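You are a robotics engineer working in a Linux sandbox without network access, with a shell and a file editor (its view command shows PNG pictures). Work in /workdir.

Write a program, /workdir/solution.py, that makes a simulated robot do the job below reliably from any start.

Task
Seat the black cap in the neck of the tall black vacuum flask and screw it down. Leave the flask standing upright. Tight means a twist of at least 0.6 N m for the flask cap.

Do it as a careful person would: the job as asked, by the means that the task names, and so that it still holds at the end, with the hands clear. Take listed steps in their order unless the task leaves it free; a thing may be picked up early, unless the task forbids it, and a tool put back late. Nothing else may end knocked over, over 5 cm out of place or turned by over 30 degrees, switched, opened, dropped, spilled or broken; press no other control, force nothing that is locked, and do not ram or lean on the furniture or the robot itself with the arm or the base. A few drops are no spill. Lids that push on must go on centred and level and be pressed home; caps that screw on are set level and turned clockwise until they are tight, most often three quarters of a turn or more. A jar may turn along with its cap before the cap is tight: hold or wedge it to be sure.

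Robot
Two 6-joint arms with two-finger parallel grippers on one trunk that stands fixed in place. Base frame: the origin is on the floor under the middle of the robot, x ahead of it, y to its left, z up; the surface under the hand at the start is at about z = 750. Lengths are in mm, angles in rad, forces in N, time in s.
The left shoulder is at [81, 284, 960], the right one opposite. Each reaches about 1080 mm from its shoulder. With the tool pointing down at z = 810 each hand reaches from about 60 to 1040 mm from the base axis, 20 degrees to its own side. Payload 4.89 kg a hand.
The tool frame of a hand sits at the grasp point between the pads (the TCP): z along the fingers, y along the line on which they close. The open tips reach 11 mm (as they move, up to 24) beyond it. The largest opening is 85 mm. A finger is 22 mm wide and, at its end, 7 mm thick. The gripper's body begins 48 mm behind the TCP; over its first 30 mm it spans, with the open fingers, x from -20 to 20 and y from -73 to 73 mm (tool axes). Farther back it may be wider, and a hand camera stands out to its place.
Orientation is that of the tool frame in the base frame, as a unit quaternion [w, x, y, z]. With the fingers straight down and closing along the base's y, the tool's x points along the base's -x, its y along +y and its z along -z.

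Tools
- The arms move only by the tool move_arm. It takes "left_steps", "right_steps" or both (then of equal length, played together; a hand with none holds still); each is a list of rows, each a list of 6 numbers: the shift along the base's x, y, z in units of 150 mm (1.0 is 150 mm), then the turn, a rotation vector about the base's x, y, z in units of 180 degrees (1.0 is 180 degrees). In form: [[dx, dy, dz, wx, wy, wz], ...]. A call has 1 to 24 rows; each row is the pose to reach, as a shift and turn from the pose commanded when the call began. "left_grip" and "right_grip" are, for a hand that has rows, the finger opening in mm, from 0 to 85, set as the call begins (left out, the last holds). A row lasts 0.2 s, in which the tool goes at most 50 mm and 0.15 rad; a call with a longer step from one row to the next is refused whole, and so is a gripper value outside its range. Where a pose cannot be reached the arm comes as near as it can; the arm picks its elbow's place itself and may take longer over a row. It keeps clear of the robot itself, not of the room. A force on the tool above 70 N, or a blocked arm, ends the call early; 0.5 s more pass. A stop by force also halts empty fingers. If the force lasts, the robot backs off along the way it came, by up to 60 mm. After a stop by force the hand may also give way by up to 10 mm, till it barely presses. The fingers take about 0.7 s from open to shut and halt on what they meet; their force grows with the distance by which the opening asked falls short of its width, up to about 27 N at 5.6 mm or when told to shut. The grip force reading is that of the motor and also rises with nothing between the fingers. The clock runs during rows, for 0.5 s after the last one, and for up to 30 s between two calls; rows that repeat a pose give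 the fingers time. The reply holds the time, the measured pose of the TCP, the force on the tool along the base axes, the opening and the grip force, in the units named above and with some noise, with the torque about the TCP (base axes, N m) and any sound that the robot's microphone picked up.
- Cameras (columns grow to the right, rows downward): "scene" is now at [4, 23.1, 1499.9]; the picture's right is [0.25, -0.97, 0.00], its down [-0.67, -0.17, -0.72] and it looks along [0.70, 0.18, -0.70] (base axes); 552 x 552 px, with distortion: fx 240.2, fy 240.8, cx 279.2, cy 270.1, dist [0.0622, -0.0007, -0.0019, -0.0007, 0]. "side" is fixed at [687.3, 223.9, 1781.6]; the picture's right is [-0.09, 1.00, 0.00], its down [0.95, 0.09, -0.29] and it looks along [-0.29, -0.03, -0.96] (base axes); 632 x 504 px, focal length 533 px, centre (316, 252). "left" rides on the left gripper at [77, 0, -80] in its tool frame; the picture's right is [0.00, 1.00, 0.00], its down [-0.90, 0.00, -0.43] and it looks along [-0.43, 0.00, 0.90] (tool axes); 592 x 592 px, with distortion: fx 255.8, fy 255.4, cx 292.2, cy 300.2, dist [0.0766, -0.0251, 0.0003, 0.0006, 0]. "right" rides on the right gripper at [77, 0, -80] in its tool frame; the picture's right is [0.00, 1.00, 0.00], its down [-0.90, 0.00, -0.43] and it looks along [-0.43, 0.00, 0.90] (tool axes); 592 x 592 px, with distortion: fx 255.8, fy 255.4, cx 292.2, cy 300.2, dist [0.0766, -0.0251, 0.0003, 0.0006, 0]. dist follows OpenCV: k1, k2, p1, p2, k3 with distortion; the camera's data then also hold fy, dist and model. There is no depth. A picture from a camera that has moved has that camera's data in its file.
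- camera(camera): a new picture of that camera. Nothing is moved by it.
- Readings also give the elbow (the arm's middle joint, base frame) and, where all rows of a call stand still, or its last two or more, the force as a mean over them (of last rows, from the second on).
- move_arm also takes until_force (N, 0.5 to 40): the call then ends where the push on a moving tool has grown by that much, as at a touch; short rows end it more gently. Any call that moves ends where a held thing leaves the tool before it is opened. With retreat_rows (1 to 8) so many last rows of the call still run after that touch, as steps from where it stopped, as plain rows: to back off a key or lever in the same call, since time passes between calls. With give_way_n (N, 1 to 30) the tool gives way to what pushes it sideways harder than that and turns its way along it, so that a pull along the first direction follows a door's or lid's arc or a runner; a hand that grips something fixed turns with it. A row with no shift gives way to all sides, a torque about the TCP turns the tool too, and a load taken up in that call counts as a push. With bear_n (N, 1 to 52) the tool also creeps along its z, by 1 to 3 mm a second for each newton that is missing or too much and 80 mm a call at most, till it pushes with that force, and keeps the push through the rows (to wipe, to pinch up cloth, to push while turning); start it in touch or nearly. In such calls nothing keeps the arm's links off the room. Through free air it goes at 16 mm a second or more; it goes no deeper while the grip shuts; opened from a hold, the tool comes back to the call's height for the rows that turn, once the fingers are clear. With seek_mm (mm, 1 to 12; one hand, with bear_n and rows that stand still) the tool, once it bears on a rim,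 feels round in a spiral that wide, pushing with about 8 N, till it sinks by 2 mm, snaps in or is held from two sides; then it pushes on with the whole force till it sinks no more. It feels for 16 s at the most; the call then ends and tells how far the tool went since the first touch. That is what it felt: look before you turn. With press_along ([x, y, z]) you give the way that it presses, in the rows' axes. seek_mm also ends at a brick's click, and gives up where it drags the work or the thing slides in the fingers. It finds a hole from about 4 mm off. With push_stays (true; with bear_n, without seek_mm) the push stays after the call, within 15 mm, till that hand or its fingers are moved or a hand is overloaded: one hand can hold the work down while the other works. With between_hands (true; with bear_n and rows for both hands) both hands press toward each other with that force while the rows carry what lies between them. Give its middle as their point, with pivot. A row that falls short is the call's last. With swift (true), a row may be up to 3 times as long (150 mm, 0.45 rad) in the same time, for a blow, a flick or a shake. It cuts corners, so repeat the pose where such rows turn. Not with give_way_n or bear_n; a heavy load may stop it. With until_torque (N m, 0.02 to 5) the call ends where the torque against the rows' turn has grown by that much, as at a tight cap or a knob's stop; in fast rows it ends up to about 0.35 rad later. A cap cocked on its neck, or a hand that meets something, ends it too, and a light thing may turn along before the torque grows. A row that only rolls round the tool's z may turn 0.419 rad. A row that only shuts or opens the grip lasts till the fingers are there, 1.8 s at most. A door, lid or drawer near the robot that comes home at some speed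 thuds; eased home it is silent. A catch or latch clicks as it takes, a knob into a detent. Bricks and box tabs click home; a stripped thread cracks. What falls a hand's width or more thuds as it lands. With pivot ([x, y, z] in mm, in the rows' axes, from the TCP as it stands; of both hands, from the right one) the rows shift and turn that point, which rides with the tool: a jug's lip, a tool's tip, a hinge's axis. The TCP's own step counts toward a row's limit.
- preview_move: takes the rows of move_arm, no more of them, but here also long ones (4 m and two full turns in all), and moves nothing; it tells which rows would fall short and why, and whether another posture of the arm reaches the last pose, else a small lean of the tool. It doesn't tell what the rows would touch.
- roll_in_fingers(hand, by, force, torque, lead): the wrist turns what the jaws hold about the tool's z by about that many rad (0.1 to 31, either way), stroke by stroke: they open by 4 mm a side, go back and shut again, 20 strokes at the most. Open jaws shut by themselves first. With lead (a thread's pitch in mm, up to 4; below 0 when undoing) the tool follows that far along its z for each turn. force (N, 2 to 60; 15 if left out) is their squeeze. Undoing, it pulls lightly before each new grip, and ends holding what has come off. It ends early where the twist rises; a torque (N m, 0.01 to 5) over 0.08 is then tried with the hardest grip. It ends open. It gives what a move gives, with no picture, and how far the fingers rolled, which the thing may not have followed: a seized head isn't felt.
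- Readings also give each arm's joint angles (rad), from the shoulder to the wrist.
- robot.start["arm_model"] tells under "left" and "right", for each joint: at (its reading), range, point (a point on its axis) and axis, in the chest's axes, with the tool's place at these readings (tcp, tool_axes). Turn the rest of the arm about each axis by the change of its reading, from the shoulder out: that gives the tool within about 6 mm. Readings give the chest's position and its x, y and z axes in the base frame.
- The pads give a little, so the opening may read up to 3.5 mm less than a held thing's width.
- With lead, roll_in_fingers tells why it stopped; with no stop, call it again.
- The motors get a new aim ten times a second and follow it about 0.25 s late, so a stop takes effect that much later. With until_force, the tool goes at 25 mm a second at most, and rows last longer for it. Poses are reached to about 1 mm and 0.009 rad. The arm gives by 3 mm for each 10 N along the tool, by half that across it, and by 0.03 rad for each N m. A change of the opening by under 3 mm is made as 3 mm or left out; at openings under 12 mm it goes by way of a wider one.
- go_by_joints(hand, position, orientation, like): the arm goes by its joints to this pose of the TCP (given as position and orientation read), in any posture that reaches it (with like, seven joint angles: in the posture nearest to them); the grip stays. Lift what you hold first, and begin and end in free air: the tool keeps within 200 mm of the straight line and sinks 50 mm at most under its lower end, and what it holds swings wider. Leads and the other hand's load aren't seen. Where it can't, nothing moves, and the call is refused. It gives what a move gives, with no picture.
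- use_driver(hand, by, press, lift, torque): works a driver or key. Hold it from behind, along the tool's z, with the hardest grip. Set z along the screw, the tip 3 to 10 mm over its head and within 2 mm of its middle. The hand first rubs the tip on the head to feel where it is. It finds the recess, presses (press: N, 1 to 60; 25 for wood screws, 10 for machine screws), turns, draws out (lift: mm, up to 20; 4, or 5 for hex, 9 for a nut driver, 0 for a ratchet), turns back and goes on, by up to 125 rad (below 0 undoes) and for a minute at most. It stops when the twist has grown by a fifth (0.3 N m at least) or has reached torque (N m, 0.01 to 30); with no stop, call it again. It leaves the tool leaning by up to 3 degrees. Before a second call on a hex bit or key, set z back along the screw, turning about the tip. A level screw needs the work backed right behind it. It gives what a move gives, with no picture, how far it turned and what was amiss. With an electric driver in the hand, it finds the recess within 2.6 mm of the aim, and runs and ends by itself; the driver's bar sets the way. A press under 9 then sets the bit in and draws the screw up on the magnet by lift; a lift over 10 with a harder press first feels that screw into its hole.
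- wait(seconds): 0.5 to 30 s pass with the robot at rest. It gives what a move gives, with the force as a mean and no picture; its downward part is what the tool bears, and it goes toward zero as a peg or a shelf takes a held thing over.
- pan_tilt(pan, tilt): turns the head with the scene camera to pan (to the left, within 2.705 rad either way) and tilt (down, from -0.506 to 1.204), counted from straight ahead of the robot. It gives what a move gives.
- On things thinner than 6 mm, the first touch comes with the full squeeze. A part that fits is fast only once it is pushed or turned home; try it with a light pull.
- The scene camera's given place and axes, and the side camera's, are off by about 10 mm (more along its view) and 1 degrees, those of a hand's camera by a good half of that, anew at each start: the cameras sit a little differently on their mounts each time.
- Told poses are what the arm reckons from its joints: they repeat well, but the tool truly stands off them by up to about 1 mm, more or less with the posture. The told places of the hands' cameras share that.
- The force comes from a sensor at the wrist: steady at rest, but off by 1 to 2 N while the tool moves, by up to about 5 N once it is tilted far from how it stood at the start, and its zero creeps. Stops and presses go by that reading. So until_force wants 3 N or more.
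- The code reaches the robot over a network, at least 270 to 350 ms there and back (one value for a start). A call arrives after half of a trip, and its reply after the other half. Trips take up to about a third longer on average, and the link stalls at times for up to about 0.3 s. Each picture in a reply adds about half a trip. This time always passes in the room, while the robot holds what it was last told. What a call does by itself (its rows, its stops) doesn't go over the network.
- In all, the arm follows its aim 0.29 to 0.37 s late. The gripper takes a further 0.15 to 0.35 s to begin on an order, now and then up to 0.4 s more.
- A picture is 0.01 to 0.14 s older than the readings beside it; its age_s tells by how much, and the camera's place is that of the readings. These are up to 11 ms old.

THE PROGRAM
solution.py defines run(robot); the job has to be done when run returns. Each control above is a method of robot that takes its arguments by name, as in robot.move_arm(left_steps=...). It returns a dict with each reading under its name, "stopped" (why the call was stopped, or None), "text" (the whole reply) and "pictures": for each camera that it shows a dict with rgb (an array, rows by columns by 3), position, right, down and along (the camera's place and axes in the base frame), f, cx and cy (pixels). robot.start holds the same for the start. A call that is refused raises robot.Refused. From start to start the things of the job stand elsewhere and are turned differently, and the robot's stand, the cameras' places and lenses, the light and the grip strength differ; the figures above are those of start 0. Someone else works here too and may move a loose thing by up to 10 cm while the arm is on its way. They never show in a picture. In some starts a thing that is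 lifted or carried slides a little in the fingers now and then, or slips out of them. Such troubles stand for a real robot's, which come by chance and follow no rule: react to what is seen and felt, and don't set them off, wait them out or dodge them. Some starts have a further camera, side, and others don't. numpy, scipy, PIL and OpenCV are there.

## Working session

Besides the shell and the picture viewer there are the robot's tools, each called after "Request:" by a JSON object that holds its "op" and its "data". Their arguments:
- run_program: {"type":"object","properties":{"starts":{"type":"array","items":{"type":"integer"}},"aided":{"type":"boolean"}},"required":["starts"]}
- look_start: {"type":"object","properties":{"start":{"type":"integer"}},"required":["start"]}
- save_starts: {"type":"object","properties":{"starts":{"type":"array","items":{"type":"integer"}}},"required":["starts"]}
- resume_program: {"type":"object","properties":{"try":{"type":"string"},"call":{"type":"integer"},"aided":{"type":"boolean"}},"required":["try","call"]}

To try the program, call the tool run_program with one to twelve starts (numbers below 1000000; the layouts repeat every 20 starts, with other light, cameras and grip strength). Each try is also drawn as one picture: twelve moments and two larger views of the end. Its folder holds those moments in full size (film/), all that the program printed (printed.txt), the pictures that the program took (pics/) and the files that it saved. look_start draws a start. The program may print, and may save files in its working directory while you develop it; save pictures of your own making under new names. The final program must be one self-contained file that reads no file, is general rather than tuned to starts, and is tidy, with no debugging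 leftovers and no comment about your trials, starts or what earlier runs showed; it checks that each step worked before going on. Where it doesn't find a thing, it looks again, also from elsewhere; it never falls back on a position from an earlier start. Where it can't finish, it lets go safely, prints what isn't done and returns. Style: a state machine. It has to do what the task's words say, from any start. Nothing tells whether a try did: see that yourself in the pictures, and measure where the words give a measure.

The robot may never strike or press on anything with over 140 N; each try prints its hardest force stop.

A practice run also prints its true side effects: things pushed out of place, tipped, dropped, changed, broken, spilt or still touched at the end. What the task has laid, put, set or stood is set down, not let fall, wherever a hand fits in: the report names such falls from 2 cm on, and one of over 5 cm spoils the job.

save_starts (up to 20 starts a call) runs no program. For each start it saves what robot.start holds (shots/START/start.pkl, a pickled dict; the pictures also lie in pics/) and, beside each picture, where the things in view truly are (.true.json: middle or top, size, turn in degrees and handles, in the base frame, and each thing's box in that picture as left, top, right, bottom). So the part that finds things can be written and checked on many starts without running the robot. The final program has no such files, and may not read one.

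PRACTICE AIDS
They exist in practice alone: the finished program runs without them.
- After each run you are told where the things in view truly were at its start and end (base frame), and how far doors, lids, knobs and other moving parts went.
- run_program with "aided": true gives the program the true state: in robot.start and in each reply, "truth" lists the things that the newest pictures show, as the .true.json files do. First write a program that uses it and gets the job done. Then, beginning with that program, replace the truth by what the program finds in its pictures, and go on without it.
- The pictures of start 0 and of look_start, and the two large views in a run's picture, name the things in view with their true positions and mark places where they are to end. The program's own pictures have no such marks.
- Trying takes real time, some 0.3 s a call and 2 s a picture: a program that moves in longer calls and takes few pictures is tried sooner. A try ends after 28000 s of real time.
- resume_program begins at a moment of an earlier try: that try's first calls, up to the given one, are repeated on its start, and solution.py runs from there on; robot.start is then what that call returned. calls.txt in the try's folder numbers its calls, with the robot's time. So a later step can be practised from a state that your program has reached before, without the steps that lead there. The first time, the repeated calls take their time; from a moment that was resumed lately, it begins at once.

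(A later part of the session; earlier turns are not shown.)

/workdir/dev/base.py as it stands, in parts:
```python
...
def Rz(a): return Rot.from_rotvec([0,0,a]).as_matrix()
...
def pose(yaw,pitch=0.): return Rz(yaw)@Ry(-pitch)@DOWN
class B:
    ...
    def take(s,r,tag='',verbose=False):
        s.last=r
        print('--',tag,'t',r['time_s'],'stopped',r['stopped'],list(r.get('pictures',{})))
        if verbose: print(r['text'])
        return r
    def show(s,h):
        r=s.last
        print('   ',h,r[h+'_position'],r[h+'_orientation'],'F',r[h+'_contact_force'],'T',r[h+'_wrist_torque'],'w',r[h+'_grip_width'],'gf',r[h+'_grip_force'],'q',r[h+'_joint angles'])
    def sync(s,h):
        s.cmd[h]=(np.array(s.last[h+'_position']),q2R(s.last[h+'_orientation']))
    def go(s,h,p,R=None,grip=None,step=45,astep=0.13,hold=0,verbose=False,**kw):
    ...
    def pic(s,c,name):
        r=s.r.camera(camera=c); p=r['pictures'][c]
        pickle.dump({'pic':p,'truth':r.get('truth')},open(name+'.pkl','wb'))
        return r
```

```bash
cd /workdir; grep -E '^    left|truth' runs/005_start0/printed.txt | head -14; cat runs/005_start0/calls.txt | tail -4; cat dev/base.py > solution.py; cat >> solution.py <<'EOF'
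def tr(r):
    print('      truth',[(t['name'][:6],t['centre'],t['yaw'],t['tilt']) for t in r.get('truth',[]) if 'flask' in t['name']])
def run(robot):
    robot.start.update(robot.wait(seconds=0.5))
    b=B(robot)
    p,R=b.cmd['left']
    b.go('left',p,R,grip=75)
    b.go('left',p,Rz(2.5)@R,astep=0.4);b.go('left',p,Rz(5)@R,astep=0.4); tr(b.last)
    b.go('left',p,None,grip=0)
    for k in range(20):
        p,R=b.cmd['left']
        r=b.go('left',p,Rz(-0.2)@R,bear_n=40,verbose=k==0); b.sync('left'); tr(r)
        if abs(r['left_wrist_torque'][2])>1.2: break
    b.pic('right','end')
EOF
```

```text
    left [691.9, 174.8, 1055.0] [-0.001, 0.985, -0.175, 0.001] F [0.0, -0.3, 0.0] T [0.04, 0.0, -0.06] w 62.0 gf 27.0 q [0.171, 0.424, 0.0, 1.274, 1.702, 1.573, 2.962]
      truth [('vacuum', [693.0, 174.0, 897.0], 139.0, 0), ('flask ', [693.0, 174.0, 1050.0], -110.0, 0)]
    left [691.9, 174.8, 1054.7] [0.0, 0.932, -0.362, 0.002] F [-0.8, 0.2, 7.9] T [0.03, 0.01, 0.07] w 62.0 gf 26.9 q [0.171, 0.426, 0.0, 1.276, 1.703, 1.571, 2.573]
      truth [('vacuum', [693.0, 174.0, 897.0], 139.0, 0), ('flask ', [693.0, 174.0, 1050.0], -133.0, 0)]
    left [692.0, 174.9, 1054.5] [0.0, 0.846, -0.533, 0.002] F [-0.4, -0.2, 5.7] T [0.08, 0.05, 0.05] w 62.0 gf 26.6 q [0.169, 0.426, 0.0, 1.276, 1.705, 1.569, 2.187]
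      truth [('vacuum', [693.0, 174.0, 897.0], 139.0, 0), ('flask ', [693.0, 174.0, 1050.0], -155.0, 0)]
    left [692.2, 175.0, 1054.2] [0.001, 0.727, -0.687, 0.002] F [-0.2, -0.1, 7.5] T [0.07, 0.12, 0.06] w 62.0 gf 26.9 q [0.169, 0.426, 0.0, 1.276, 1.703, 1.567, 1.796]
      truth [('vacuum', [693.0, 174.0, 897.0], 139.0, 0), ('flask ', [693.0, 174.0, 1049.0], -177.0, 0)]
    left [692.3, 175.0, 1054.0] [-0.001, -0.579, 0.816, -0.002] F [-0.5, 0.1, 7.8] T [0.05, 0.06, 0.07] w 62.0 gf 26.8 q [0.169, 0.428, 0.0, 1.274, 1.702, 1.567, 1.403]
      truth [('vacuum', [693.0, 174.0, 897.0], 139.0, 0), ('flask ', [693.0, 174.0, 1049.0], 161.0, 0)]
    left [692.4, 175.0, 1053.7] [-0.001, -0.41, 0.912, -0.002] F [-0.4, -0.1, 7.7] T [0.08, 0.08, 0.07] w 62.0 gf 27.3 q [0.169, 0.428, 0.0, 1.274, 1.702, 1.567, 1.014]
      truth [('vacuum', [693.0, 174.0, 897.0], 139.0, 0), ('flask ', [693.0, 174.0, 1049.0], 138.0, 0)]
    left [692.5, 174.7, 1053.5] [-0.002, -0.226, 0.974, -0.001] F [-0.4, -0.2, 5.9] T [0.07, 0.06, 0.05] w 62.0 gf 27.1 q [0.169, 0.429, 0.0, 1.272, 1.7, 1.567, 0.627]
      truth [('vacuum', [693.0, 174.0, 897.0], 139.0, 0), ('flask ', [693.0, 174.0, 1049.0], 116.0, 0)]
42 66.5 s move_arm
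43 68.2 s move_arm
44 69.7 s move_arm
45 70.0 s camera
```

Request:
{"op": "resume_program", "data": {"try": "runs/005_start0", "call": 45, "aided": true}}

```text
start 0: the program ran to its end; ended at 108 s after 26 calls; force stops 0; side effects: flask is still touched; flask/cap is still touched; picture: runs/006_start0/film.png
truly, at the start (base frame, mm): vacuum flask middle [692.0, 175.0, 897.0], turned 32.0 degrees; large notepad middle [450.0, 790.0, 1236.0], turned 174.0 degrees
truly, at the end (base frame, mm): vacuum flask middle [693.0, 172.0, 897.0], turned -37.0 degrees; flask cap middle [693.0, 173.0, 1046.0], turned 94.0 degrees
lask ', [695.0, 174.0, 1046.0], -175.0, 0)]
-- go left t 97.9 stopped None []
    left [693.5, 174.5, 1020.8] [0.009, 0.125, 0.992, -0.002] F [-0.3, -0.2, 38.6] T [-0.07, -0.09, 0.61] w 74.0 gf 26.2 q [0.169, 0.438, 0.0, 1.351, 1.805, 1.567, -0.082]
      truth [('vacuum', [694.0, 174.0, 897.0], 43.0, 0), ('flask ', [694.0, 174.0, 1046.0], 174.0, 0)]
-- go left t 99.2 stopped None []
    left [693.5, 173.5, 1020.8] [0.008, 0.224, 0.975, -0.003] F [0.2, -1.6, 39.8] T [-0.3, 0.13, 0.6] w 74.0 gf 26.3 q [0.169, 0.438, 0.0, 1.349, 1.803, 1.564, -0.283]
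      truth [('vacuum', [695.0, 173.0, 897.0], 32.0, 0), ('flask ', [695.0, 173.0, 1046.0], 162.0, 0)]
-- go left t 100.5 stopped None []
    left [693.1, 174.0, 1020.8] [0.008, 0.318, 0.948, -0.004] F [-0.6, -2.2, 39.3] T [-0.29, 0.16, 0.57] w 74.0 gf 26.7 q [0.168, 0.438, 0.0, 1.351, 1.801, 1.562, -0.48]
      truth [('vacuum', [694.0, 173.0, 897.0], 21.0, 0), ('flask ', [694.0, 173.0, 1046.0], 151.0, 0)]
-- go left t 101.9 stopped None []
    left [693.1, 173.7, 1020.8] [0.006, 0.412, 0.911, -0.003] F [-0.2, -3.0, 40.5] T [-0.29, 0.14, 0.63] w 74.0 gf 26.4 q [0.168, 0.44, 0.0, 1.346, 1.796, 1.56, -0.681]
      truth [('vacuum', [694.0, 173.0, 897.0], 9.0, 0), ('flask ', [694.0, 173.0, 1046.0], 140.0, 0)]
-- go left t 103.2 stopped None []
    left [692.6, 173.6, 1020.7] [0.006, 0.501, 0.866, -0.004] F [-1.2, -2.0, 42.7] T [-0.17, 0.41, 0.63] w 74.0 gf 26.9 q [0.168, 0.44, 0.0, 1.346, 1.792, 1.56, -0.881]
      truth [('vacuum', [693.0, 172.0, 897.0], -2.0, 0), ('flask ', [693.0, 172.0, 1046.0], 128.0, 0)]
-- go left t 104.6 stopped None []
    left [692.9, 174.0, 1020.7] [0.005, 0.584, 0.812, -0.004] F [0.1, -1.5, 39.9] T [-0.11, 0.51, 0.62] w 74.0 gf 26.7 q [0.168, 0.44, 0.0, 1.344, 1.789, 1.56, -1.08]
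      truth [('vacuum', [693.0, 173.0, 897.0], -13.0, 0), ('flask ', [693.0, 173.0, 1046.0], 117.0, 0)]
-- go left t 105.9 stopped None []
    left [692.8, 173.4, 1020.7] [0.004, 0.663, 0.748, -0.004] F [-2.5, -3.7, 40.0] T [-0.09, 0.5, 0.57] w 74.0 gf 27.3 q [0.168, 0.443, 0.0, 1.34, 1.785, 1.56, -1.283]
      truth [('vacuum', [693.0, 172.0, 897.0], -25.0, 0), ('flask ', [693.0, 172.0, 1046.0], 105.0, 0)]
-- go left t 107.2 stopped None []
    left [692.9, 174.0, 1020.7] [0.003, 0.735, 0.678, -0.002] F [-0.4, -1.7, 40.3] T [-0.07, 0.4, 0.57] w 74.0 gf 26.4 q [0.169, 0.443, 0.0, 1.339, 1.784, 1.564, -1.484]
      truth [('vacuum', [693.0, 172.0, 897.0], -36.0, 0), ('flask ', [693.0, 173.0, 1046.0], 94.0, 0)]
```

```bash
cd /workdir; grep -E '^    left|truth' runs/006_start0/printed.txt | head -32 | cut -c1-150
```

```text
    left [691.6, 174.7, 1051.6] [-0.001, 0.972, 0.236, 0.001] F [0.0, 0.0, 0.1] T [-0.01, -0.01, 0.01] w 75.2 gf 0.0 q [0.173, 0.428, 0.0, 1.281, 1.70
    left [691.7, 174.8, 1047.9] [-0.001, 0.083, 0.997, 0.001] F [-0.4, 0.0, 0.7] T [0.0, -0.08, 0.01] w 75.2 gf 0.0 q [0.173, 0.429, 0.0, 1.286, 1.714
    left [691.5, 175.5, 1048.0] [-0.001, 0.919, -0.394, 0.001] F [-0.1, 0.1, 0.3] T [0.0, -0.02, -0.01] w 75.2 gf 0.1 q [0.171, 0.426, 0.0, 1.29, 1.71
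      truth [('vacuum', [692.0, 174.0, 897.0], 138.0, 0), ('flask ', [692.0, 174.0, 1047.0], -63.0, 0)]
    left [691.6, 175.1, 1048.2] [-0.001, 0.919, -0.395, 0.001] F [-0.3, 0.0, 0.0] T [0.0, -0.03, -0.01] w 62.0 gf 26.4 q [0.171, 0.426, 0.0, 1.29, 1.7
    left [691.7, 175.1, 1047.9] [0.0, 0.876, -0.482, 0.003] F [-1.5, 0.7, 23.4] T [0.03, 0.23, 0.06] w 62.0 gf 26.9 q [0.169, 0.426, 0.0, 1.293, 1.724
      truth [('vacuum', [692.0, 174.0, 897.0], 138.0, 0), ('flask ', [692.0, 174.0, 1046.0], -74.0, 0)]
    left [692.3, 174.7, 1041.8] [-0.003, 0.823, -0.569, 0.004] F [-3.3, -0.2, 26.0] T [0.05, 0.13, 0.07] w 62.0 gf 26.8 q [0.171, 0.428, 0.0, 1.307, 1
      truth [('vacuum', [693.0, 174.0, 897.0], 138.0, 0), ('flask ', [693.0, 174.0, 1046.0], -85.0, 0)]
    left [692.2, 174.8, 1032.4] [0.0, 0.765, -0.644, 0.003] F [-2.0, 0.7, 22.5] T [0.01, 0.19, 0.3] w 61.6 gf 26.3 q [0.169, 0.433, 0.0, 1.321, 1.759,
      truth [('vacuum', [693.0, 174.0, 897.0], 138.0, 0), ('flask ', [693.0, 174.0, 1046.0], -92.0, 0)]
    left [692.7, 175.2, 1031.0] [0.003, -0.698, 0.716, -0.007] F [-0.8, 1.2, 34.3] T [0.0, 0.19, 0.44] w 62.4 gf 26.9 q [0.168, 0.431, 0.0, 1.333, 1.7
      truth [('vacuum', [693.0, 174.0, 897.0], 130.0, 0), ('flask ', [693.0, 174.0, 1046.0], -99.0, 0)]
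    left [692.9, 175.1, 1029.5] [0.006, -0.625, 0.78, -0.006] F [-1.4, -0.1, 37.0] T [-0.01, -0.09, 0.58] w 63.6 gf 27.0 q [0.169, 0.431, 0.0, 1.337, 
      truth [('vacuum', [694.0, 174.0, 897.0], 129.0, 0), ('flask ', [694.0, 174.0, 1046.0], -101.0, 0)]
    left [693.5, 174.5, 1028.6] [0.005, -0.542, 0.84, -0.007] F [1.4, -1.6, 37.9] T [-0.03, -0.07, 0.58] w 64.4 gf 27.1 q [0.169, 0.433, 0.0, 1.337, 1
      truth [('vacuum', [695.0, 173.0, 897.0], 118.0, 0), ('flask ', [695.0, 173.0, 1046.0], -112.0, 0)]
    left [693.6, 174.8, 1027.6] [0.005, -0.459, 0.889, -0.006] F [-0.9, -0.7, 38.1] T [0.01, -0.06, 0.66] w 65.6 gf 27.0 q [0.169, 0.435, 0.0, 1.337, 
      truth [('vacuum', [694.0, 173.0, 897.0], 108.0, 0), ('flask ', [694.0, 173.0, 1046.0], -122.0, 0)]
    left [693.0, 174.7, 1025.9] [0.008, -0.367, 0.93, -0.006] F [-0.3, -0.5, 37.6] T [0.0, -0.03, 0.64] w 67.2 gf 26.4 q [0.169, 0.431, 0.0, 1.346, 1.
      truth [('vacuum', [694.0, 174.0, 897.0], 97.0, 0), ('flask ', [694.0, 174.0, 1046.0], -132.0, 0)]
    left [693.5, 174.8, 1024.8] [0.007, -0.273, 0.962, -0.004] F [-1.1, 0.7, 37.7] T [0.03, -0.05, 0.59] w 69.2 gf 27.0 q [0.169, 0.436, 0.0, 1.342, 1
      truth [('vacuum', [694.0, 174.0, 897.0], 87.0, 0), ('flask ', [694.0, 174.0, 1046.0], -143.0, 0)]
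    left [692.9, 175.0, 1023.5] [0.007, -0.175, 0.985, -0.003] F [0.3, -1.0, 36.6] T [0.03, -0.07, 0.62] w 70.8 gf 27.1 q [0.169, 0.435, 0.0, 1.346, 1
      truth [('vacuum', [694.0, 174.0, 897.0], 76.0, 0), ('flask ', [694.0, 174.0, 1046.0], -153.0, 0)]
    left [693.6, 175.0, 1021.7] [0.01, -0.074, 0.997, -0.003] F [1.3, -0.6, 36.8] T [0.08, -0.05, 0.58] w 72.8 gf 26.3 q [0.169, 0.435, 0.0, 1.353, 1.
      truth [('vacuum', [694.0, 174.0, 897.0], 65.0, 0), ('flask ', [694.0, 174.0, 1046.0], -164.0, 0)]
    left [693.8, 175.1, 1020.9] [0.009, 0.028, 1.0, -0.001] F [-0.8, 2.6, 36.8] T [0.0, -0.08, 0.45] w 73.6 gf 26.8 q [0.169, 0.436, 0.0, 1.351, 1.805
      truth [('vacuum', [695.0, 175.0, 897.0], 54.0, 0), ('flask ', [695.0, 174.0, 1046.0], -175.0, 0)]
    left [693.5, 174.5, 1020.8] [0.009, 0.125, 0.992, -0.002] F [-0.3, -0.2, 38.6] T [-0.07, -0.09, 0.61] w 74.0 gf 26.2 q [0.169, 0.438, 0.0, 1.351, 
      truth [('vacuum', [694.0, 174.0, 897.0], 43.0, 0), ('flask ', [694.0, 174.0, 1046.0], 174.0, 0)]
    left [693.5, 173.5, 1020.8] [0.008, 0.224, 0.975, -0.003] F [0.2, -1.6, 39.8] T [-0.3, 0.13, 0.6] w 74.0 gf 26.3 q [0.169, 0.438, 0.0, 1.349, 1.80
```

View /workdir/runs/006_start0/film.png

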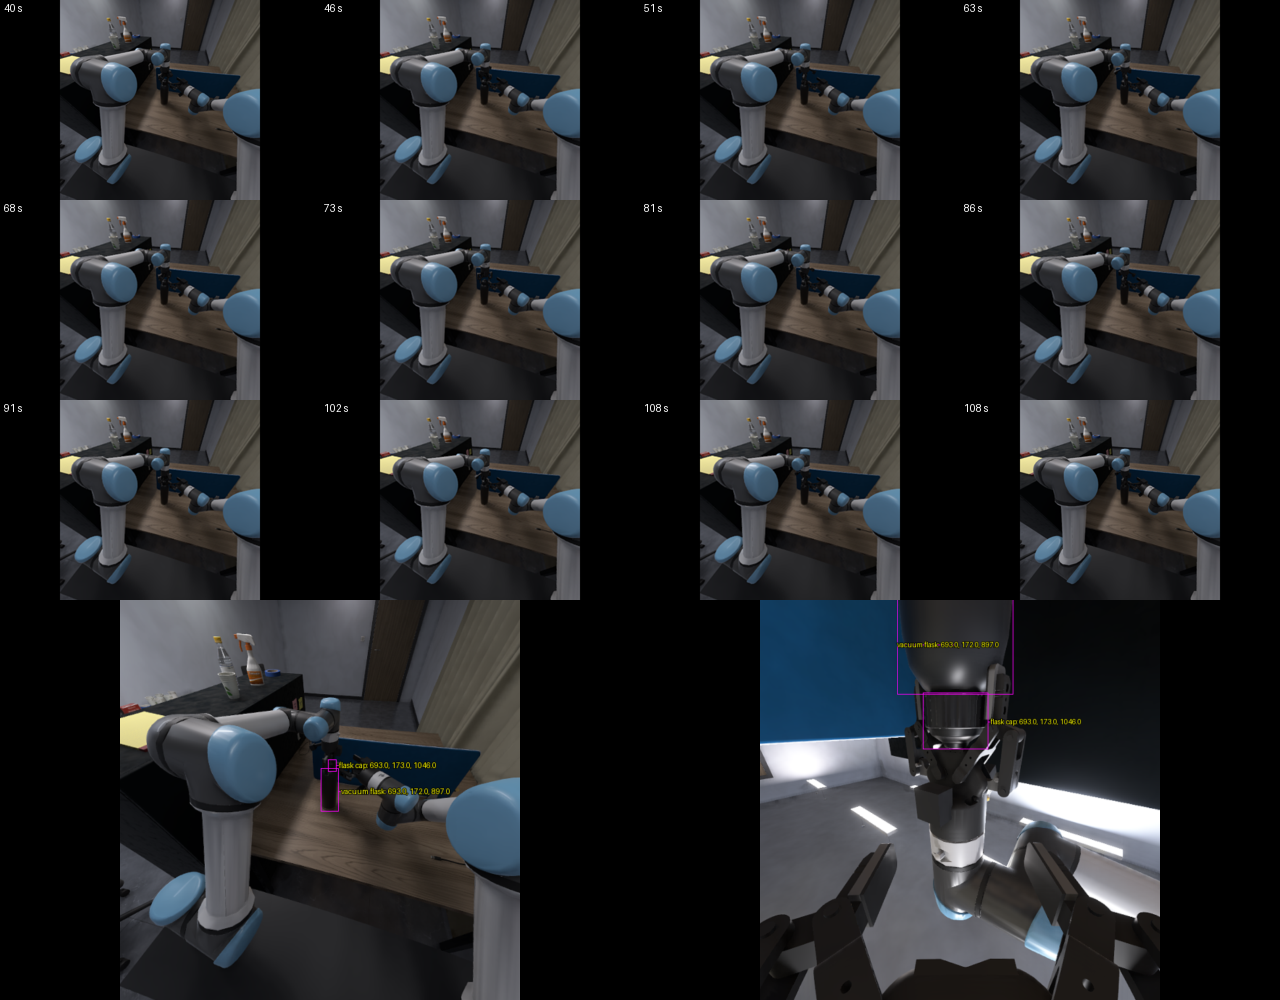

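```bash
cd /workdir; cat dev/base.py > solution.py; cat >> solution.py <<'EOF'
def tr(r):
    print('      truth',[(t['name'][:6],t['centre'],t['yaw'],t['tilt']) for t in r.get('truth',[]) if 'flask' in t['name']])
def run(robot):
    robot.start.update(robot.wait(seconds=0.5))
    b=B(robot)
    th=np.radians(50);u=np.array([np.cos(th),np.sin(th),0]);F=np.array([692,174.5,1045.])
    p,R=b.cmd['left']
    b.go('left',p,R,grip=75)
    b.go('left',p,Rz(2.5)@R,astep=0.4);b.go('left',p,Rz(3.5)@R,astep=0.4); tr(b.last)
    b.go('right',F-u*120+[0,0,-25],pose(th,np.pi/2))
    b.go('right',F-u*3+[0,0,-25],step=15,hold=1); tr(b.last);b.pic('right','h0')
    b.go('right',F-u*3+[0,0,-39],step=2,hold=2,until_force=6); tr(b.last)
    b.go('right',b.cmd['right'][0],grip=0,hold=2);tr(b.last);b.pic('right','h1');b.pic('left','h2');b.pic('scene','h3')
    b.go('left',p,None,grip=0,hold=2)
    for k in range(14):
        p,R=b.cmd['left']
        r=b.go('left',p,Rz(-0.4 if k==0 else -0.03)@R,hold=2);b.show('right'); tr(r)
    r=b.go('left',p,Rz(-0.4)@b.cmd['left'][1],hold=0);b.show('right'); tr(r)
    r=b.take(robot.roll_in_fingers(hand='left',by=2,force=60,torque=1.2,lead=4),'roll',True);tr(r)
    b.pic('right','end')
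EOF
```

```text
(no output)
```

Request:
{"op": "resume_program", "data": {"try": "runs/005_start0", "call": 45, "aided": true}}

```text
start 0: the program ran to its end; ended at 132 s after 30 calls; force stops 0; side effects: flask is still touched; picture: runs/007_start0/film.png
truly, at the start (base frame, mm): vacuum flask middle [692.0, 175.0, 897.0], turned 32.0 degrees; large notepad middle [450.0, 790.0, 1236.0], turned 174.0 degrees
truly, at the end (base frame, mm): vacuum flask middle [696.0, 179.0, 897.0], turned 116.0 degrees; flask cap middle [696.0, 179.0, 1046.0], turned -137.0 degrees
] [0.0, -0.042, 0.999, 0.002] F [-2.9, -2.1, -0.1] T [0.26, 0.09, 0.37] w 61.6 gf 26.3 q [0.173, 0.428, 0.0, 1.288, 1.716, 1.574, 0.255]
    right [690.8, 172.8, 1007.5] [0.644, -0.297, 0.641, 0.294] F [2.8, 1.4, 3.0] T [0.26, -0.26, -0.25] w 82.8 gf 22.4 q [0.497, 0.972, 0.0, 1.443, 3.988, 1.206, -0.005]
      truth [('vacuum', [692.0, 174.0, 897.0], 130.0, 0), ('flask ', [692.0, 174.0, 1046.0], -106.0, 0)]
-- go left t 112.5 stopped None []
    left [691.4, 174.4, 1047.8] [0.0, -0.026, 1.0, 0.002] F [-4.2, -2.5, 0.4] T [0.33, 0.05, 0.57] w 61.6 gf 26.7 q [0.173, 0.429, 0.0, 1.288, 1.714, 1.574, 0.225]
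    right [691.3, 172.9, 1007.3] [0.645, -0.296, 0.641, 0.293] F [4.3, 2.2, 3.6] T [0.23, -0.27, -0.28] w 82.0 gf 21.7 q [0.497, 0.972, 0.0, 1.442, 3.988, 1.208, -0.005]
      truth [('vacuum', [692.0, 174.0, 897.0], 128.0, 0), ('flask ', [692.0, 174.0, 1046.0], -108.0, 0)]
-- go left t 114.9 stopped None []
    left [692.3, 174.7, 1047.8] [0.002, 0.166, 0.986, -0.001] F [0.6, -2.7, -0.3] T [-0.02, -0.05, 0.85] w 61.2 gf 24.3 q [0.169, 0.426, 0.0, 1.293, 1.723, 1.567, -0.162]
    right [690.2, 172.8, 1007.6] [0.645, -0.293, 0.643, 0.29] F [-0.9, 1.5, 3.3] T [0.29, -0.31, -0.9] w 82.0 gf 25.8 q [0.503, 0.969, 0.0, 1.449, 3.988, 1.223, -0.005]
      truth [('vacuum', [692.0, 175.0, 897.0], 125.0, 0), ('flask ', [691.0, 175.0, 1046.0], -122.0, 0)]
-- roll t 131.5 stopped the twist at the wrist rose to the torque asked for []
time_s: 131.5
left_position: [696.5, 178.4, 1048.5]
left_orientation: [-0.002, 0.324, 0.946, 0.0]
left_contact_force: [-0.1, 0.0, -0.4]
left_mean force: [0.02, -0.17, -0.24]
left_wrist_torque: [0.01, -0.03, -0.01]
left_grip_width: 75.2
left_grip_force: 0.1
left_joint angles: [0.166, 0.438, 0.0, 1.271, 1.707, 1.573, -0.496]
left_elbow: [236.9, 382.9, 1344.9]
right_position: [689.7, 171.7, 1008.0]
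right_orientation: [0.642, -0.298, 0.64, 0.299]
right_contact_force: [-2.1, -2.6, 4.1]
right_mean force: [-2.3, -2.41, 4.09]
right_wrist_torque: [0.3, -0.1, 0.12]
right_grip_width: 83.6
right_grip_force: 27.2
right_joint angles: [0.492, 0.969, 0.0, 1.447, 3.99, 1.189, 0.002]
right_elbow: [366.0, -248.0, 1201.0]
chest position: [-0.0, -0.1, 959.9]
chest axes: [[1.0, 0.0, 0.0002], [0.0, 1.0, 0.0001], [-0.0002, -0.0001, 1.0]]
head pan, tilt: [0.251, 0.77]
fingers rolled: 0.716
strokes: 2
stopped: the twist at the wrist rose to the torque asked for
      truth [('vacuum', [696.0, 179.0, 897.0], 116.0, 0), ('flask ', [696.0, 179.0, 1046.0], -137.0, 0)]
```

```bash
cd /workdir; grep -E '^    (left|right)|truth|stopped s' runs/007_start0/printed.txt | sed 's/ q \[.*//' | cut -c1-170
```

```text
    left [691.6, 174.7, 1051.6] [-0.001, 0.972, 0.236, 0.001] F [0.2, 0.0, -0.2] T [0.0, 0.02, 0.01] w 75.2 gf 0.0
    left [691.7, 174.8, 1047.9] [-0.001, 0.083, 0.997, 0.001] F [-0.7, -0.4, 0.3] T [0.06, -0.12, 0.02] w 75.2 gf 0.0
    left [691.7, 174.8, 1048.0] [-0.002, -0.406, 0.914, 0.001] F [-0.3, -0.3, 0.4] T [0.05, -0.08, 0.0] w 75.2 gf 0.1
      truth [('vacuum', [692.0, 174.0, 897.0], 138.0, 0), ('flask ', [692.0, 174.0, 1047.0], -63.0, 0)]
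    right [614.6, 82.6, 1019.7] [0.641, -0.3, 0.64, 0.299] F [-0.6, -0.6, -0.3] T [0.17, -0.04, 0.09] w 85.2 gf 0.0
    right [690.0, 172.2, 1020.1] [0.641, -0.3, 0.64, 0.299] F [-0.9, -1.3, -1.3] T [0.27, -0.15, 0.11] w 85.2 gf 0.0
      truth [('vacuum', [692.0, 174.0, 897.0], 138.0, 0), ('flask ', [692.0, 174.0, 1047.0], -63.0, 0)]
    right [690.1, 171.8, 1005.7] [0.641, -0.3, 0.64, 0.299] F [-0.3, -2.0, -1.3] T [0.29, -0.14, 0.27] w 85.2 gf 0.0
      truth [('vacuum', [692.0, 174.0, 897.0], 138.0, 0), ('flask ', [692.0, 174.0, 1047.0], -63.0, 0)]
    right [690.0, 171.9, 1005.8] [0.641, -0.301, 0.64, 0.298] F [0.1, -2.5, -0.8] T [0.18, -0.11, 0.19] w 84.4 gf 26.7
      truth [('vacuum', [692.0, 175.0, 897.0], 138.0, 0), ('flask ', [692.0, 175.0, 1047.0], -63.0, 0)]
    left [691.3, 175.2, 1048.2] [-0.001, -0.405, 0.914, 0.002] F [-0.8, 0.0, 0.3] T [0.24, 0.26, 0.04] w 61.6 gf 26.8
    left [691.4, 175.3, 1047.9] [-0.001, -0.215, 0.977, 0.002] F [-1.4, -0.1, -0.2] T [0.06, -0.05, 0.05] w 61.6 gf 26.7
    right [690.1, 171.9, 1005.9] [0.642, -0.299, 0.641, 0.298] F [0.5, -1.9, -1.1] T [0.28, -0.15, 0.11] w 84.4 gf 26.8
      truth [('vacuum', [692.0, 175.0, 897.0], 138.0, 0), ('flask ', [692.0, 175.0, 1046.0], -86.0, 0)]
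    left [691.6, 175.3, 1047.9] [-0.001, -0.203, 0.979, 0.002] F [-1.6, -0.3, 0.1] T [0.04, 0.01, 0.13] w 61.6 gf 26.4
    right [690.2, 172.0, 1005.9] [0.641, -0.298, 0.641, 0.298] F [1.0, -1.5, -1.4] T [0.32, -0.17, 0.05] w 84.4 gf 26.2
      truth [('vacuum', [692.0, 175.0, 897.0], 138.0, 0), ('flask ', [692.0, 175.0, 1046.0], -87.0, 0)]
    left [691.4, 175.3, 1047.9] [-0.001, -0.187, 0.982, 0.002] F [-0.9, -0.5, 0.0] T [0.07, -0.01, 0.19] w 61.6 gf 26.6
    right [690.1, 172.0, 1005.9] [0.642, -0.297, 0.642, 0.297] F [0.6, -1.0, -1.3] T [0.32, -0.17, -0.01] w 84.4 gf 26.9
      truth [('vacuum', [692.0, 175.0, 897.0], 138.0, 0), ('flask ', [692.0, 175.0, 1046.0], -89.0, 0)]
    left [691.8, 175.7, 1047.9] [-0.002, -0.174, 0.985, 0.001] F [-2.9, -0.5, 0.1] T [0.28, 0.04, 0.25] w 61.6 gf 27.0
    right [690.4, 172.3, 1005.9] [0.642, -0.297, 0.642, 0.297] F [1.8, -0.7, -1.1] T [0.31, -0.13, 0.01] w 84.4 gf 27.0
      truth [('vacuum', [692.0, 175.0, 897.0], 138.0, 0), ('flask ', [693.0, 175.0, 1046.0], -91.0, 0)]
    left [691.6, 175.3, 1047.9] [-0.001, -0.161, 0.987, 0.002] F [-1.8, 0.5, -0.3] T [0.11, -0.08, 0.34] w 61.6 gf 26.3
    right [690.2, 172.0, 1005.9] [0.642, -0.296, 0.642, 0.296] F [0.6, -1.6, -1.2] T [0.39, -0.13, -0.19] w 84.4 gf 26.4
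      truth [('vacuum', [692.0, 175.0, 897.0], 138.0, 0), ('flask ', [692.0, 175.0, 1046.0], -92.0, 0)]
    left [691.4, 175.3, 1047.8] [-0.001, -0.144, 0.99, 0.003] F [-1.2, 0.1, -0.7] T [0.03, -0.07, 0.42] w 61.6 gf 26.3
    right [690.1, 172.0, 1005.9] [0.643, -0.295, 0.642, 0.295] F [0.1, -0.8, -1.7] T [0.37, -0.18, -0.28] w 84.4 gf 26.8
      truth [('vacuum', [692.0, 175.0, 897.0], 138.0, 0), ('flask ', [692.0, 175.0, 1046.0], -94.0, 0)]
    left [691.8, 175.7, 1047.9] [-0.001, -0.134, 0.991, 0.002] F [-3.0, -0.3, 0.2] T [0.22, 0.01, 0.42] w 61.6 gf 26.8
    right [690.4, 172.3, 1005.9] [0.643, -0.295, 0.643, 0.295] F [1.3, 0.0, -1.3] T [0.36, -0.15, -0.24] w 84.4 gf 25.9
      truth [('vacuum', [692.0, 175.0, 897.0], 138.0, 0), ('flask ', [693.0, 175.0, 1046.0], -95.0, 0)]
    left [691.6, 175.4, 1047.8] [-0.001, -0.119, 0.993, 0.003] F [-2.2, 0.2, -0.5] T [0.06, -0.11, 0.5] w 61.6 gf 26.5
    right [690.3, 172.1, 1005.9] [0.643, -0.294, 0.643, 0.294] F [0.4, -0.9, -1.4] T [0.37, -0.2, -0.42] w 84.4 gf 26.3
      truth [('vacuum', [692.0, 175.0, 897.0], 137.0, 0), ('flask ', [693.0, 175.0, 1046.0], -97.0, 0)]
    left [691.6, 175.5, 1047.8] [0.0, -0.104, 0.995, 0.003] F [-2.1, 0.7, -0.6] T [0.05, -0.06, 0.52] w 61.6 gf 26.9
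    right [690.3, 172.1, 1006.1] [0.643, -0.295, 0.642, 0.294] F [0.9, -0.9, -0.4] T [0.34, -0.18, -0.35] w 84.0 gf 26.2
      truth [('vacuum', [692.0, 175.0, 897.0], 137.0, 0), ('flask ', [693.0, 175.0, 1046.0], -99.0, 0)]
    left [691.4, 175.7, 1047.7] [0.0, -0.09, 0.996, 0.002] F [-1.1, -0.4, -0.2] T [0.31, -0.01, 0.59] w 61.6 gf 26.8
    right [689.9, 172.3, 1006.5] [0.643, -0.295, 0.642, 0.294] F [-0.3, -0.3, 1.0] T [0.33, -0.19, -0.32] w 84.0 gf 25.4
      truth [('vacuum', [692.0, 175.0, 897.0], 135.0, 0), ('flask ', [692.0, 175.0, 1046.0], -100.0, 0)]
    left [691.6, 175.1, 1047.7] [0.0, -0.075, 0.997, 0.002] F [-0.6, -0.9, -0.1] T [0.08, -0.07, 0.46] w 61.6 gf 26.8
    right [690.1, 171.8, 1006.9] [0.644, -0.296, 0.642, 0.294] F [0.1, -1.5, 1.8] T [0.31, -0.2, -0.25] w 83.6 gf 24.8
      truth [('vacuum', [693.0, 175.0, 897.0], 134.0, 0), ('flask ', [693.0, 175.0, 1046.0], -102.0, 0)]
    left [691.5, 175.3, 1047.8] [0.0, -0.056, 0.998, 0.002] F [-2.9, -0.8, 0.1] T [0.26, 0.03, 0.4] w 61.6 gf 26.1
    right [690.4, 172.6, 1007.5] [0.644, -0.297, 0.641, 0.295] F [1.3, 0.2, 3.3] T [0.21, -0.2, -0.18] w 82.8 gf 23.7
      truth [('vacuum', [692.0, 175.0, 897.0], 132.0, 0), ('flask ', [692.0, 175.0, 1046.0], -104.0, 0)]
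    left [691.4, 174.8, 1047.8] [0.0, -0.042, 0.999, 0.002] F [-2.9, -2.1, -0.1] T [0.26, 0.09, 0.37] w 61.6 gf 26.3
    right [690.8, 172.8, 1007.5] [0.644, -0.297, 0.641, 0.294] F [2.8, 1.4, 3.0] T [0.26, -0.26, -0.25] w 82.8 gf 22.4
      truth [('vacuum', [692.0, 174.0, 897.0], 130.0, 0), ('flask ', [692.0, 174.0, 1046.0], -106.0, 0)]
    left [691.4, 174.4, 1047.8] [0.0, -0.026, 1.0, 0.002] F [-4.2, -2.5, 0.4] T [0.33, 0.05, 0.57] w 61.6 gf 26.7
    right [691.3, 172.9, 1007.3] [0.645, -0.296, 0.641, 0.293] F [4.3, 2.2, 3.6] T [0.23, -0.27, -0.28] w 82.0 gf 21.7
      truth [('vacuum', [692.0, 174.0, 897.0], 128.0, 0), ('flask ', [692.0, 174.0, 1046.0], -108.0, 0)]
    left [692.3, 174.7, 1047.8] [0.002, 0.166, 0.986, -0.001] F [0.6, -2.7, -0.3] T [-0.02, -0.05, 0.85] w 61.2 gf 24.3
    right [690.2, 172.8, 1007.6] [0.645, -0.293, 0.643, 0.29] F [-0.9, 1.5, 3.3] T [0.29, -0.31, -0.9] w 82.0 gf 25.8
      truth [('vacuum', [692.0, 175.0, 897.0], 125.0, 0), ('flask ', [691.0, 175.0, 1046.0], -122.0, 0)]
      truth [('vacuum', [696.0, 179.0, 897.0], 116.0, 0), ('flask ', [696.0, 179.0, 1046.0], -137.0, 0)]
```

```bash
cd /workdir; cat runs/007_start0/calls.txt | sed -n 44,60p; cat dev/base.py > solution.py; cat >> solution.py <<'EOF'
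def tr(r):
    T={t['name']:t for t in r.get('truth',[])}
    f,c=T.get('vacuum flask'),T.get('flask cap')
    print('      truth',f and (f['centre'],f['yaw'],f['tilt']),c and (c['centre'],c['yaw']),f and c and (c['yaw']-f['yaw'])%360-360)
def run(robot):
    robot.start.update(robot.wait(seconds=0.5))
    b=B(robot)
    th=np.radians(50);u=np.array([np.cos(th),np.sin(th),0]);F=np.array([692,174.5,1045.])
    p,R=b.cmd['left']
    b.go('left',p,R,grip=75)
    b.go('left',p,Rz(2.5)@R,astep=0.4);b.go('left',p,Rz(3.5)@R,astep=0.4); tr(b.last)
    b.go('left',p,None,grip=0,hold=2)
    b.go('right',F-u*120+[0,0,-25],pose(th,np.pi/2))
    b.go('right',F+u*0+[0,0,-25],step=15,hold=1); tr(b.last)
    b.go('right',F+u*0+[0,0,-36],step=2,hold=2,until_force=6); tr(b.last)
    b.go('right',b.cmd['right'][0],grip=0,hold=2);tr(b.last)
    r=b.go('right',b.cmd['right'][0],hold=8,bear_n=25,press_along=[0,0,-1],push_stays=True,verbose=True);tr(b.last);b.show('left')
    for k in range(16):
        p,R=b.cmd['left']
        r=b.go('left',p,Rz(-0.4 if k==0 else -0.06)@R,hold=2);b.show('right'); tr(r)
    b.pic('right','end')
EOF
```

```text
44 69.7 s move_arm
45 70.0 s camera
46 71.5 s wait
47 73.5 s move_arm
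48 75.8 s move_arm
49 77.5 s move_arm
50 79.0 s move_arm
51 81.7 s move_arm
52 82.0 s camera
53 84.9 s move_arm
54 86.9 s move_arm
55 87.2 s camera
56 87.7 s camera
57 88.1 s camera
58 90.4 s move_arm
59 92.6 s move_arm
60 94.1 s move_arm
```

Request:
{"op": "resume_program", "data": {"try": "runs/005_start0", "call": 45, "aided": true}}

```text
start 0: the program ran to its end; ended at 117 s after 27 calls; force stops 0; side effects: flask is still touched; flask/cap is still touched; picture: runs/008_start0/film.png
truly, at the start (base frame, mm): vacuum flask middle [692.0, 175.0, 897.0], turned 32.0 degrees; large notepad middle [450.0, 790.0, 1236.0], turned 174.0 degrees
truly, at the end (base frame, mm): vacuum flask middle [691.0, 174.0, 897.0], turned 126.0 degrees; flask cap middle [691.0, 174.0, 1046.0], turned -127.0 degrees
0.637, 0.295] F [0.3, 0.6, 23.6] T [0.59, -0.12, -0.69] w 84.4 gf 26.3 q [0.503, 1.002, 0.0, 1.422, 4.018, 1.222, 0.007]
      truth ([692.0, 174.0, 897.0], 126.0, 0) ([692.0, 174.0, 1046.0], -118.0) -244.0
-- go left t 110.0 stopped None []
    left [692.0, 174.6, 1047.6] [0.001, 0.102, 0.995, 0.001] F [1.2, -3.6, -0.1] T [0.0, -0.11, 0.88] w 61.6 gf 25.8 q [0.171, 0.429, 0.0, 1.288, 1.719, 1.573, -0.033]
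    right [691.8, 174.6, 998.6] [0.652, -0.289, 0.637, 0.294] F [-0.3, 1.2, 24.2] T [0.49, -0.15, -0.75] w 84.4 gf 27.3 q [0.503, 1.002, 0.0, 1.424, 4.019, 1.225, 0.005]
      truth ([692.0, 174.0, 897.0], 126.0, 0) ([691.0, 174.0, 1046.0], -119.0) -245.0
-- go left t 111.6 stopped None []
    left [691.5, 174.6, 1047.8] [0.002, 0.129, 0.992, 0.0] F [0.9, -3.7, -0.2] T [0.04, -0.08, 0.93] w 61.6 gf 25.8 q [0.171, 0.428, 0.0, 1.292, 1.723, 1.571, -0.087]
    right [691.8, 174.6, 998.6] [0.652, -0.288, 0.637, 0.293] F [-0.1, 1.1, 24.2] T [0.53, -0.09, -0.83] w 84.4 gf 26.9 q [0.504, 1.002, 0.0, 1.424, 4.019, 1.229, 0.005]
      truth ([691.0, 174.0, 897.0], 126.0, 0) ([691.0, 174.0, 1046.0], -119.0) -245.0
-- go left t 113.1 stopped None []
    left [691.9, 174.5, 1047.9] [0.0, 0.159, 0.987, -0.001] F [1.3, -3.7, -0.4] T [0.07, -0.08, 1.04] w 61.2 gf 24.8 q [0.171, 0.429, 0.0, 1.286, 1.716, 1.569, -0.15]
    right [691.7, 174.6, 998.6] [0.653, -0.287, 0.638, 0.292] F [-0.3, 0.6, 24.0] T [0.59, -0.16, -0.83] w 84.4 gf 26.8 q [0.506, 1.002, 0.0, 1.424, 4.019, 1.234, 0.005]
      truth ([691.0, 174.0, 897.0], 126.0, 0) ([691.0, 174.0, 1046.0], -120.0) -246.0
-- go left t 114.7 stopped None []
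    left [691.5, 174.5, 1047.8] [0.001, 0.187, 0.982, -0.001] F [1.6, -3.6, -0.4] T [0.0, -0.02, 1.08] w 61.2 gf 24.6 q [0.171, 0.429, 0.0, 1.288, 1.717, 1.569, -0.206]
    right [691.6, 174.6, 998.6] [0.653, -0.286, 0.638, 0.291] F [-0.8, 0.6, 23.9] T [0.55, -0.16, -0.83] w 84.4 gf 27.2 q [0.506, 1.002, 0.0, 1.426, 4.019, 1.236, 0.005]
      truth ([691.0, 174.0, 897.0], 126.0, 0) ([691.0, 174.0, 1046.0], -123.0) -249.0
-- go left t 116.2 stopped None []
    left [691.4, 174.5, 1047.8] [0.001, 0.216, 0.976, -0.001] F [1.8, -3.9, -0.3] T [0.03, 0.0, 1.09] w 61.2 gf 25.3 q [0.171, 0.428, 0.0, 1.29, 1.719, 1.567, -0.267]
    right [691.5, 174.6, 998.6] [0.653, -0.286, 0.638, 0.291] F [-0.4, 1.2, 24.2] T [0.59, -0.18, -0.89] w 84.4 gf 27.1 q [0.506, 1.002, 0.0, 1.426, 4.021, 1.237, 0.005]
      truth ([691.0, 174.0, 897.0], 126.0, 0) ([691.0, 174.0, 1046.0], -127.0) -253.0
```

```bash
cd /workdir; grep -E '^    (left|right)|truth|stopped s' runs/008_start0/printed.txt | sed 's/ q \[.*//' | cut -c1-170
```

```text
    left [691.6, 174.7, 1051.6] [-0.001, 0.972, 0.236, 0.001] F [0.2, 0.0, -0.2] T [0.0, 0.02, 0.01] w 75.2 gf 0.0
    left [691.7, 174.8, 1047.9] [-0.001, 0.083, 0.997, 0.001] F [-0.7, -0.4, 0.3] T [0.06, -0.12, 0.02] w 75.2 gf 0.0
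    left [691.7, 174.8, 1048.0] [-0.002, -0.406, 0.914, 0.001] F [-0.3, -0.3, 0.4] T [0.05, -0.08, 0.0] w 75.2 gf 0.1
      truth ([692.0, 174.0, 897.0], 138.0, 0) ([692.0, 174.0, 1047.0], -63.0) -201.0
    left [691.7, 174.7, 1048.1] [-0.001, -0.405, 0.914, 0.001] F [-0.6, -0.1, 0.3] T [0.03, -0.1, -0.01] w 61.6 gf 26.7
    right [615.0, 82.8, 1019.6] [0.641, -0.3, 0.64, 0.299] F [-0.7, -1.5, -2.0] T [0.37, -0.22, 0.14] w 85.2 gf 0.0
    right [691.7, 174.5, 1020.1] [0.641, -0.3, 0.64, 0.299] F [-0.6, -2.2, -1.0] T [0.26, -0.1, 0.23] w 85.2 gf 0.0
      truth ([692.0, 174.0, 897.0], 138.0, 0) ([692.0, 174.0, 1047.0], -63.0) -201.0
    right [692.3, 174.7, 1008.9] [0.641, -0.299, 0.641, 0.298] F [-0.9, -1.6, -0.9] T [0.25, -0.12, 0.15] w 85.2 gf 0.0
      truth ([692.0, 174.0, 897.0], 138.0, 0) ([692.0, 174.0, 1047.0], -63.0) -201.0
    right [692.4, 174.4, 1009.0] [0.641, -0.3, 0.64, 0.299] F [-0.9, -2.1, -1.0] T [0.22, -0.13, 0.15] w 83.2 gf 26.9
      truth ([692.0, 174.0, 897.0], 139.0, 0) ([692.0, 174.0, 1047.0], -63.0) -202.0
    right [691.9, 174.2, 1008.7] [0.648, -0.3, 0.633, 0.299] F [1.7, -0.4, 26.0] T [0.25, -0.15, 0.21] w 83.2 gf 26.6
      truth ([692.0, 174.0, 897.0], 139.0, 0) ([692.0, 174.0, 1047.0], -63.0) -202.0
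    left [691.4, 174.6, 1048.1] [0.0, -0.404, 0.915, 0.001] F [0.6, -0.1, 0.3] T [0.05, -0.1, -0.02] w 61.6 gf 26.3
    left [691.6, 174.8, 1047.8] [-0.001, -0.214, 0.977, 0.002] F [-2.9, -0.3, 0.1] T [0.03, -0.01, 0.03] w 61.6 gf 26.7
    right [692.1, 174.2, 1008.4] [0.648, -0.3, 0.633, 0.299] F [1.9, -0.7, 23.9] T [0.25, -0.15, 0.53] w 83.2 gf 26.3
      truth ([692.0, 174.0, 897.0], 138.0, 0) ([692.0, 174.0, 1046.0], -86.0) -224.0
    left [691.4, 174.7, 1047.8] [0.0, -0.188, 0.982, 0.001] F [0.8, -0.2, 0.1] T [0.06, -0.01, 0.15] w 61.6 gf 26.8
    right [692.1, 174.1, 1008.1] [0.647, -0.3, 0.634, 0.298] F [1.2, -0.6, 23.2] T [0.25, -0.28, 0.14] w 83.6 gf 26.8
      truth ([692.0, 174.0, 897.0], 138.0, 0) ([692.0, 174.0, 1046.0], -89.0) -227.0
    left [691.5, 174.7, 1047.7] [-0.001, -0.161, 0.987, 0.001] F [-1.7, -1.0, 0.0] T [0.07, 0.03, 0.28] w 61.6 gf 26.7
    right [692.2, 174.1, 1007.9] [0.648, -0.299, 0.634, 0.297] F [1.2, -0.3, 23.4] T [0.27, -0.2, 0.27] w 83.6 gf 26.7
      truth ([692.0, 174.0, 897.0], 138.0, 0) ([692.0, 174.0, 1046.0], -92.0) -230.0
    left [691.6, 174.7, 1047.7] [-0.001, -0.131, 0.991, 0.002] F [-2.6, -1.3, 0.0] T [0.08, 0.0, 0.36] w 61.6 gf 26.8
    right [692.3, 174.0, 1007.8] [0.649, -0.298, 0.634, 0.296] F [1.5, -0.3, 23.6] T [0.18, -0.2, 0.23] w 83.6 gf 26.6
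      truth ([692.0, 174.0, 897.0], 138.0, 0) ([692.0, 174.0, 1046.0], -95.0) -233.0
    left [691.3, 174.6, 1047.7] [0.0, -0.103, 0.995, 0.001] F [0.6, -0.5, 0.0] T [0.08, -0.01, 0.56] w 61.6 gf 26.7
    right [691.9, 174.1, 1007.5] [0.649, -0.297, 0.635, 0.295] F [1.2, -1.7, 23.3] T [0.28, -0.19, -0.1] w 83.6 gf 26.9
      truth ([692.0, 174.0, 897.0], 137.0, 0) ([692.0, 174.0, 1046.0], -99.0) -236.0
    left [691.4, 174.6, 1047.6] [-0.001, -0.077, 0.997, 0.001] F [-2.3, -0.9, 0.2] T [0.05, 0.05, 0.65] w 61.6 gf 26.1
    right [692.0, 174.0, 1006.5] [0.649, -0.297, 0.634, 0.296] F [0.9, 0.3, 22.6] T [0.29, -0.22, -0.16] w 84.0 gf 27.2
      truth ([692.0, 174.0, 897.0], 136.0, 0) ([692.0, 174.0, 1046.0], -102.0) -238.0
    left [691.4, 174.9, 1047.7] [0.0, -0.043, 0.999, 0.002] F [0.3, -1.3, -0.3] T [0.06, -0.05, 0.4] w 61.6 gf 26.7
    right [691.9, 174.1, 1002.9] [0.648, -0.298, 0.635, 0.297] F [0.7, -0.2, 23.0] T [0.32, -0.19, -0.02] w 84.4 gf 26.7
      truth ([692.0, 174.0, 897.0], 133.0, 0) ([692.0, 174.0, 1046.0], -106.0) -239.0
    left [691.4, 174.7, 1047.6] [-0.001, -0.011, 1.0, 0.002] F [-2.4, -0.4, 0.1] T [-0.01, 0.0, 0.27] w 61.6 gf 26.8
    right [691.8, 173.9, 999.6] [0.648, -0.299, 0.634, 0.299] F [1.6, -0.6, 23.8] T [0.3, -0.18, 0.18] w 84.8 gf 26.8
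      truth ([692.0, 174.0, 897.0], 129.0, 0) ([692.0, 174.0, 1046.0], -109.0) -238.0
    left [691.4, 174.5, 1047.6] [-0.001, 0.014, 1.0, 0.001] F [-3.1, -1.6, -0.2] T [0.0, -0.03, 0.64] w 61.6 gf 26.4
    right [692.5, 174.4, 998.9] [0.648, -0.292, 0.637, 0.299] F [0.6, 0.6, 23.9] T [0.56, -0.03, -0.2] w 84.4 gf 26.3
      truth ([692.0, 174.0, 897.0], 127.0, 0) ([692.0, 174.0, 1046.0], -112.0) -239.0
    left [691.3, 174.5, 1047.6] [-0.001, 0.041, 0.999, 0.001] F [-3.0, -1.2, 0.2] T [0.05, -0.06, 0.9] w 61.6 gf 26.6
    right [692.3, 174.4, 998.8] [0.65, -0.291, 0.636, 0.297] F [0.4, 0.3, 23.6] T [0.53, -0.05, -0.46] w 84.4 gf 27.0
      truth ([692.0, 174.0, 897.0], 127.0, 0) ([692.0, 174.0, 1046.0], -115.0) -242.0
    left [691.4, 174.7, 1047.6] [0.0, 0.07, 0.998, 0.001] F [-1.2, -4.0, -0.3] T [0.07, -0.05, 0.98] w 61.6 gf 26.9
    right [692.1, 174.6, 998.8] [0.651, -0.29, 0.637, 0.295] F [0.3, 0.6, 23.6] T [0.59, -0.12, -0.69] w 84.4 gf 26.3
      truth ([692.0, 174.0, 897.0], 126.0, 0) ([692.0, 174.0, 1046.0], -118.0) -244.0
    left [692.0, 174.6, 1047.6] [0.001, 0.102, 0.995, 0.001] F [1.2, -3.6, -0.1] T [0.0, -0.11, 0.88] w 61.6 gf 25.8
    right [691.8, 174.6, 998.6] [0.652, -0.289, 0.637, 0.294] F [-0.3, 1.2, 24.2] T [0.49, -0.15, -0.75] w 84.4 gf 27.3
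      truth ([692.0, 174.0, 897.0], 126.0, 0) ([691.0, 174.0, 1046.0], -119.0) -245.0
    left [691.5, 174.6, 1047.8] [0.002, 0.129, 0.992, 0.0] F [0.9, -3.7, -0.2] T [0.04, -0.08, 0.93] w 61.6 gf 25.8
    right [691.8, 174.6, 998.6] [0.652, -0.288, 0.637, 0.293] F [-0.1, 1.1, 24.2] T [0.53, -0.09, -0.83] w 84.4 gf 26.9
      truth ([691.0, 174.0, 897.0], 126.0, 0) ([691.0, 174.0, 1046.0], -119.0) -245.0
    left [691.9, 174.5, 1047.9] [0.0, 0.159, 0.987, -0.001] F [1.3, -3.7, -0.4] T [0.07, -0.08, 1.04] w 61.2 gf 24.8
    right [691.7, 174.6, 998.6] [0.653, -0.287, 0.638, 0.292] F [-0.3, 0.6, 24.0] T [0.59, -0.16, -0.83] w 84.4 gf 26.8
      truth ([691.0, 174.0, 897.0], 126.0, 0) ([691.0, 174.0, 1046.0], -120.0) -246.0
    left [691.5, 174.5, 1047.8] [0.001, 0.187, 0.982, -0.001] F [1.6, -3.6, -0.4] T [0.0, -0.02, 1.08] w 61.2 gf 24.6
    right [691.6, 174.6, 998.6] [0.653, -0.286, 0.638, 0.291] F [-0.8, 0.6, 23.9] T [0.55, -0.16, -0.83] w 84.4 gf 27.2
      truth ([691.0, 174.0, 897.0], 126.0, 0) ([691.0, 174.0, 1046.0], -123.0) -249.0
    left [691.4, 174.5, 1047.8] [0.001, 0.216, 0.976, -0.001] F [1.8, -3.9, -0.3] T [0.03, 0.0, 1.09] w 61.2 gf 25.3
    right [691.5, 174.6, 998.6] [0.653, -0.286, 0.638, 0.291] F [-0.4, 1.2, 24.2] T [0.59, -0.18, -0.89] w 84.4 gf 27.1
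      truth ([691.0, 174.0, 897.0], 126.0, 0) ([691.0, 174.0, 1046.0], -127.0) -253.0
```

```bash
cd /workdir; cat dev/base.py > solution.py; cat >> solution.py <<'EOF'
def tr(r):
    T={t['name']:t for t in r.get('truth',[])}
    f,c=T.get('vacuum flask'),T.get('flask cap')
    print('      truth',f and (f['centre'],f['yaw'],f['tilt']),c and (c['centre'],c['yaw'],c['tilt']),f and c and (c['yaw']-f['yaw'])%360-360)
    return f
def run(robot):
    robot.start.update(robot.wait(seconds=0.5))
    b=B(robot)
    F=np.array([692,175,0.])
    for off in (5,4,3,2.5,2,1.5,1):
        print('      truth OFFSET',off)
        p=F+[off,0,0]
        b.go('left',p+[0,0,1080],hold=2)
        b.go('left',p+[0,0,1057],step=1.1,until_force=5); tr(b.last)
        r=b.go('left',b.cmd['left'][0],hold=3,bear_n=8);b.sync('left');f=tr(r)
        z=b.cmd['left'][0]
        b.go('left',[z[0],z[1],1080],step=5);f=tr(b.last)
        if abs(f['centre'][0]-F[0])>0.6: F[:2]=f['centre'][:2]
EOF
```

```text
(no output)
```

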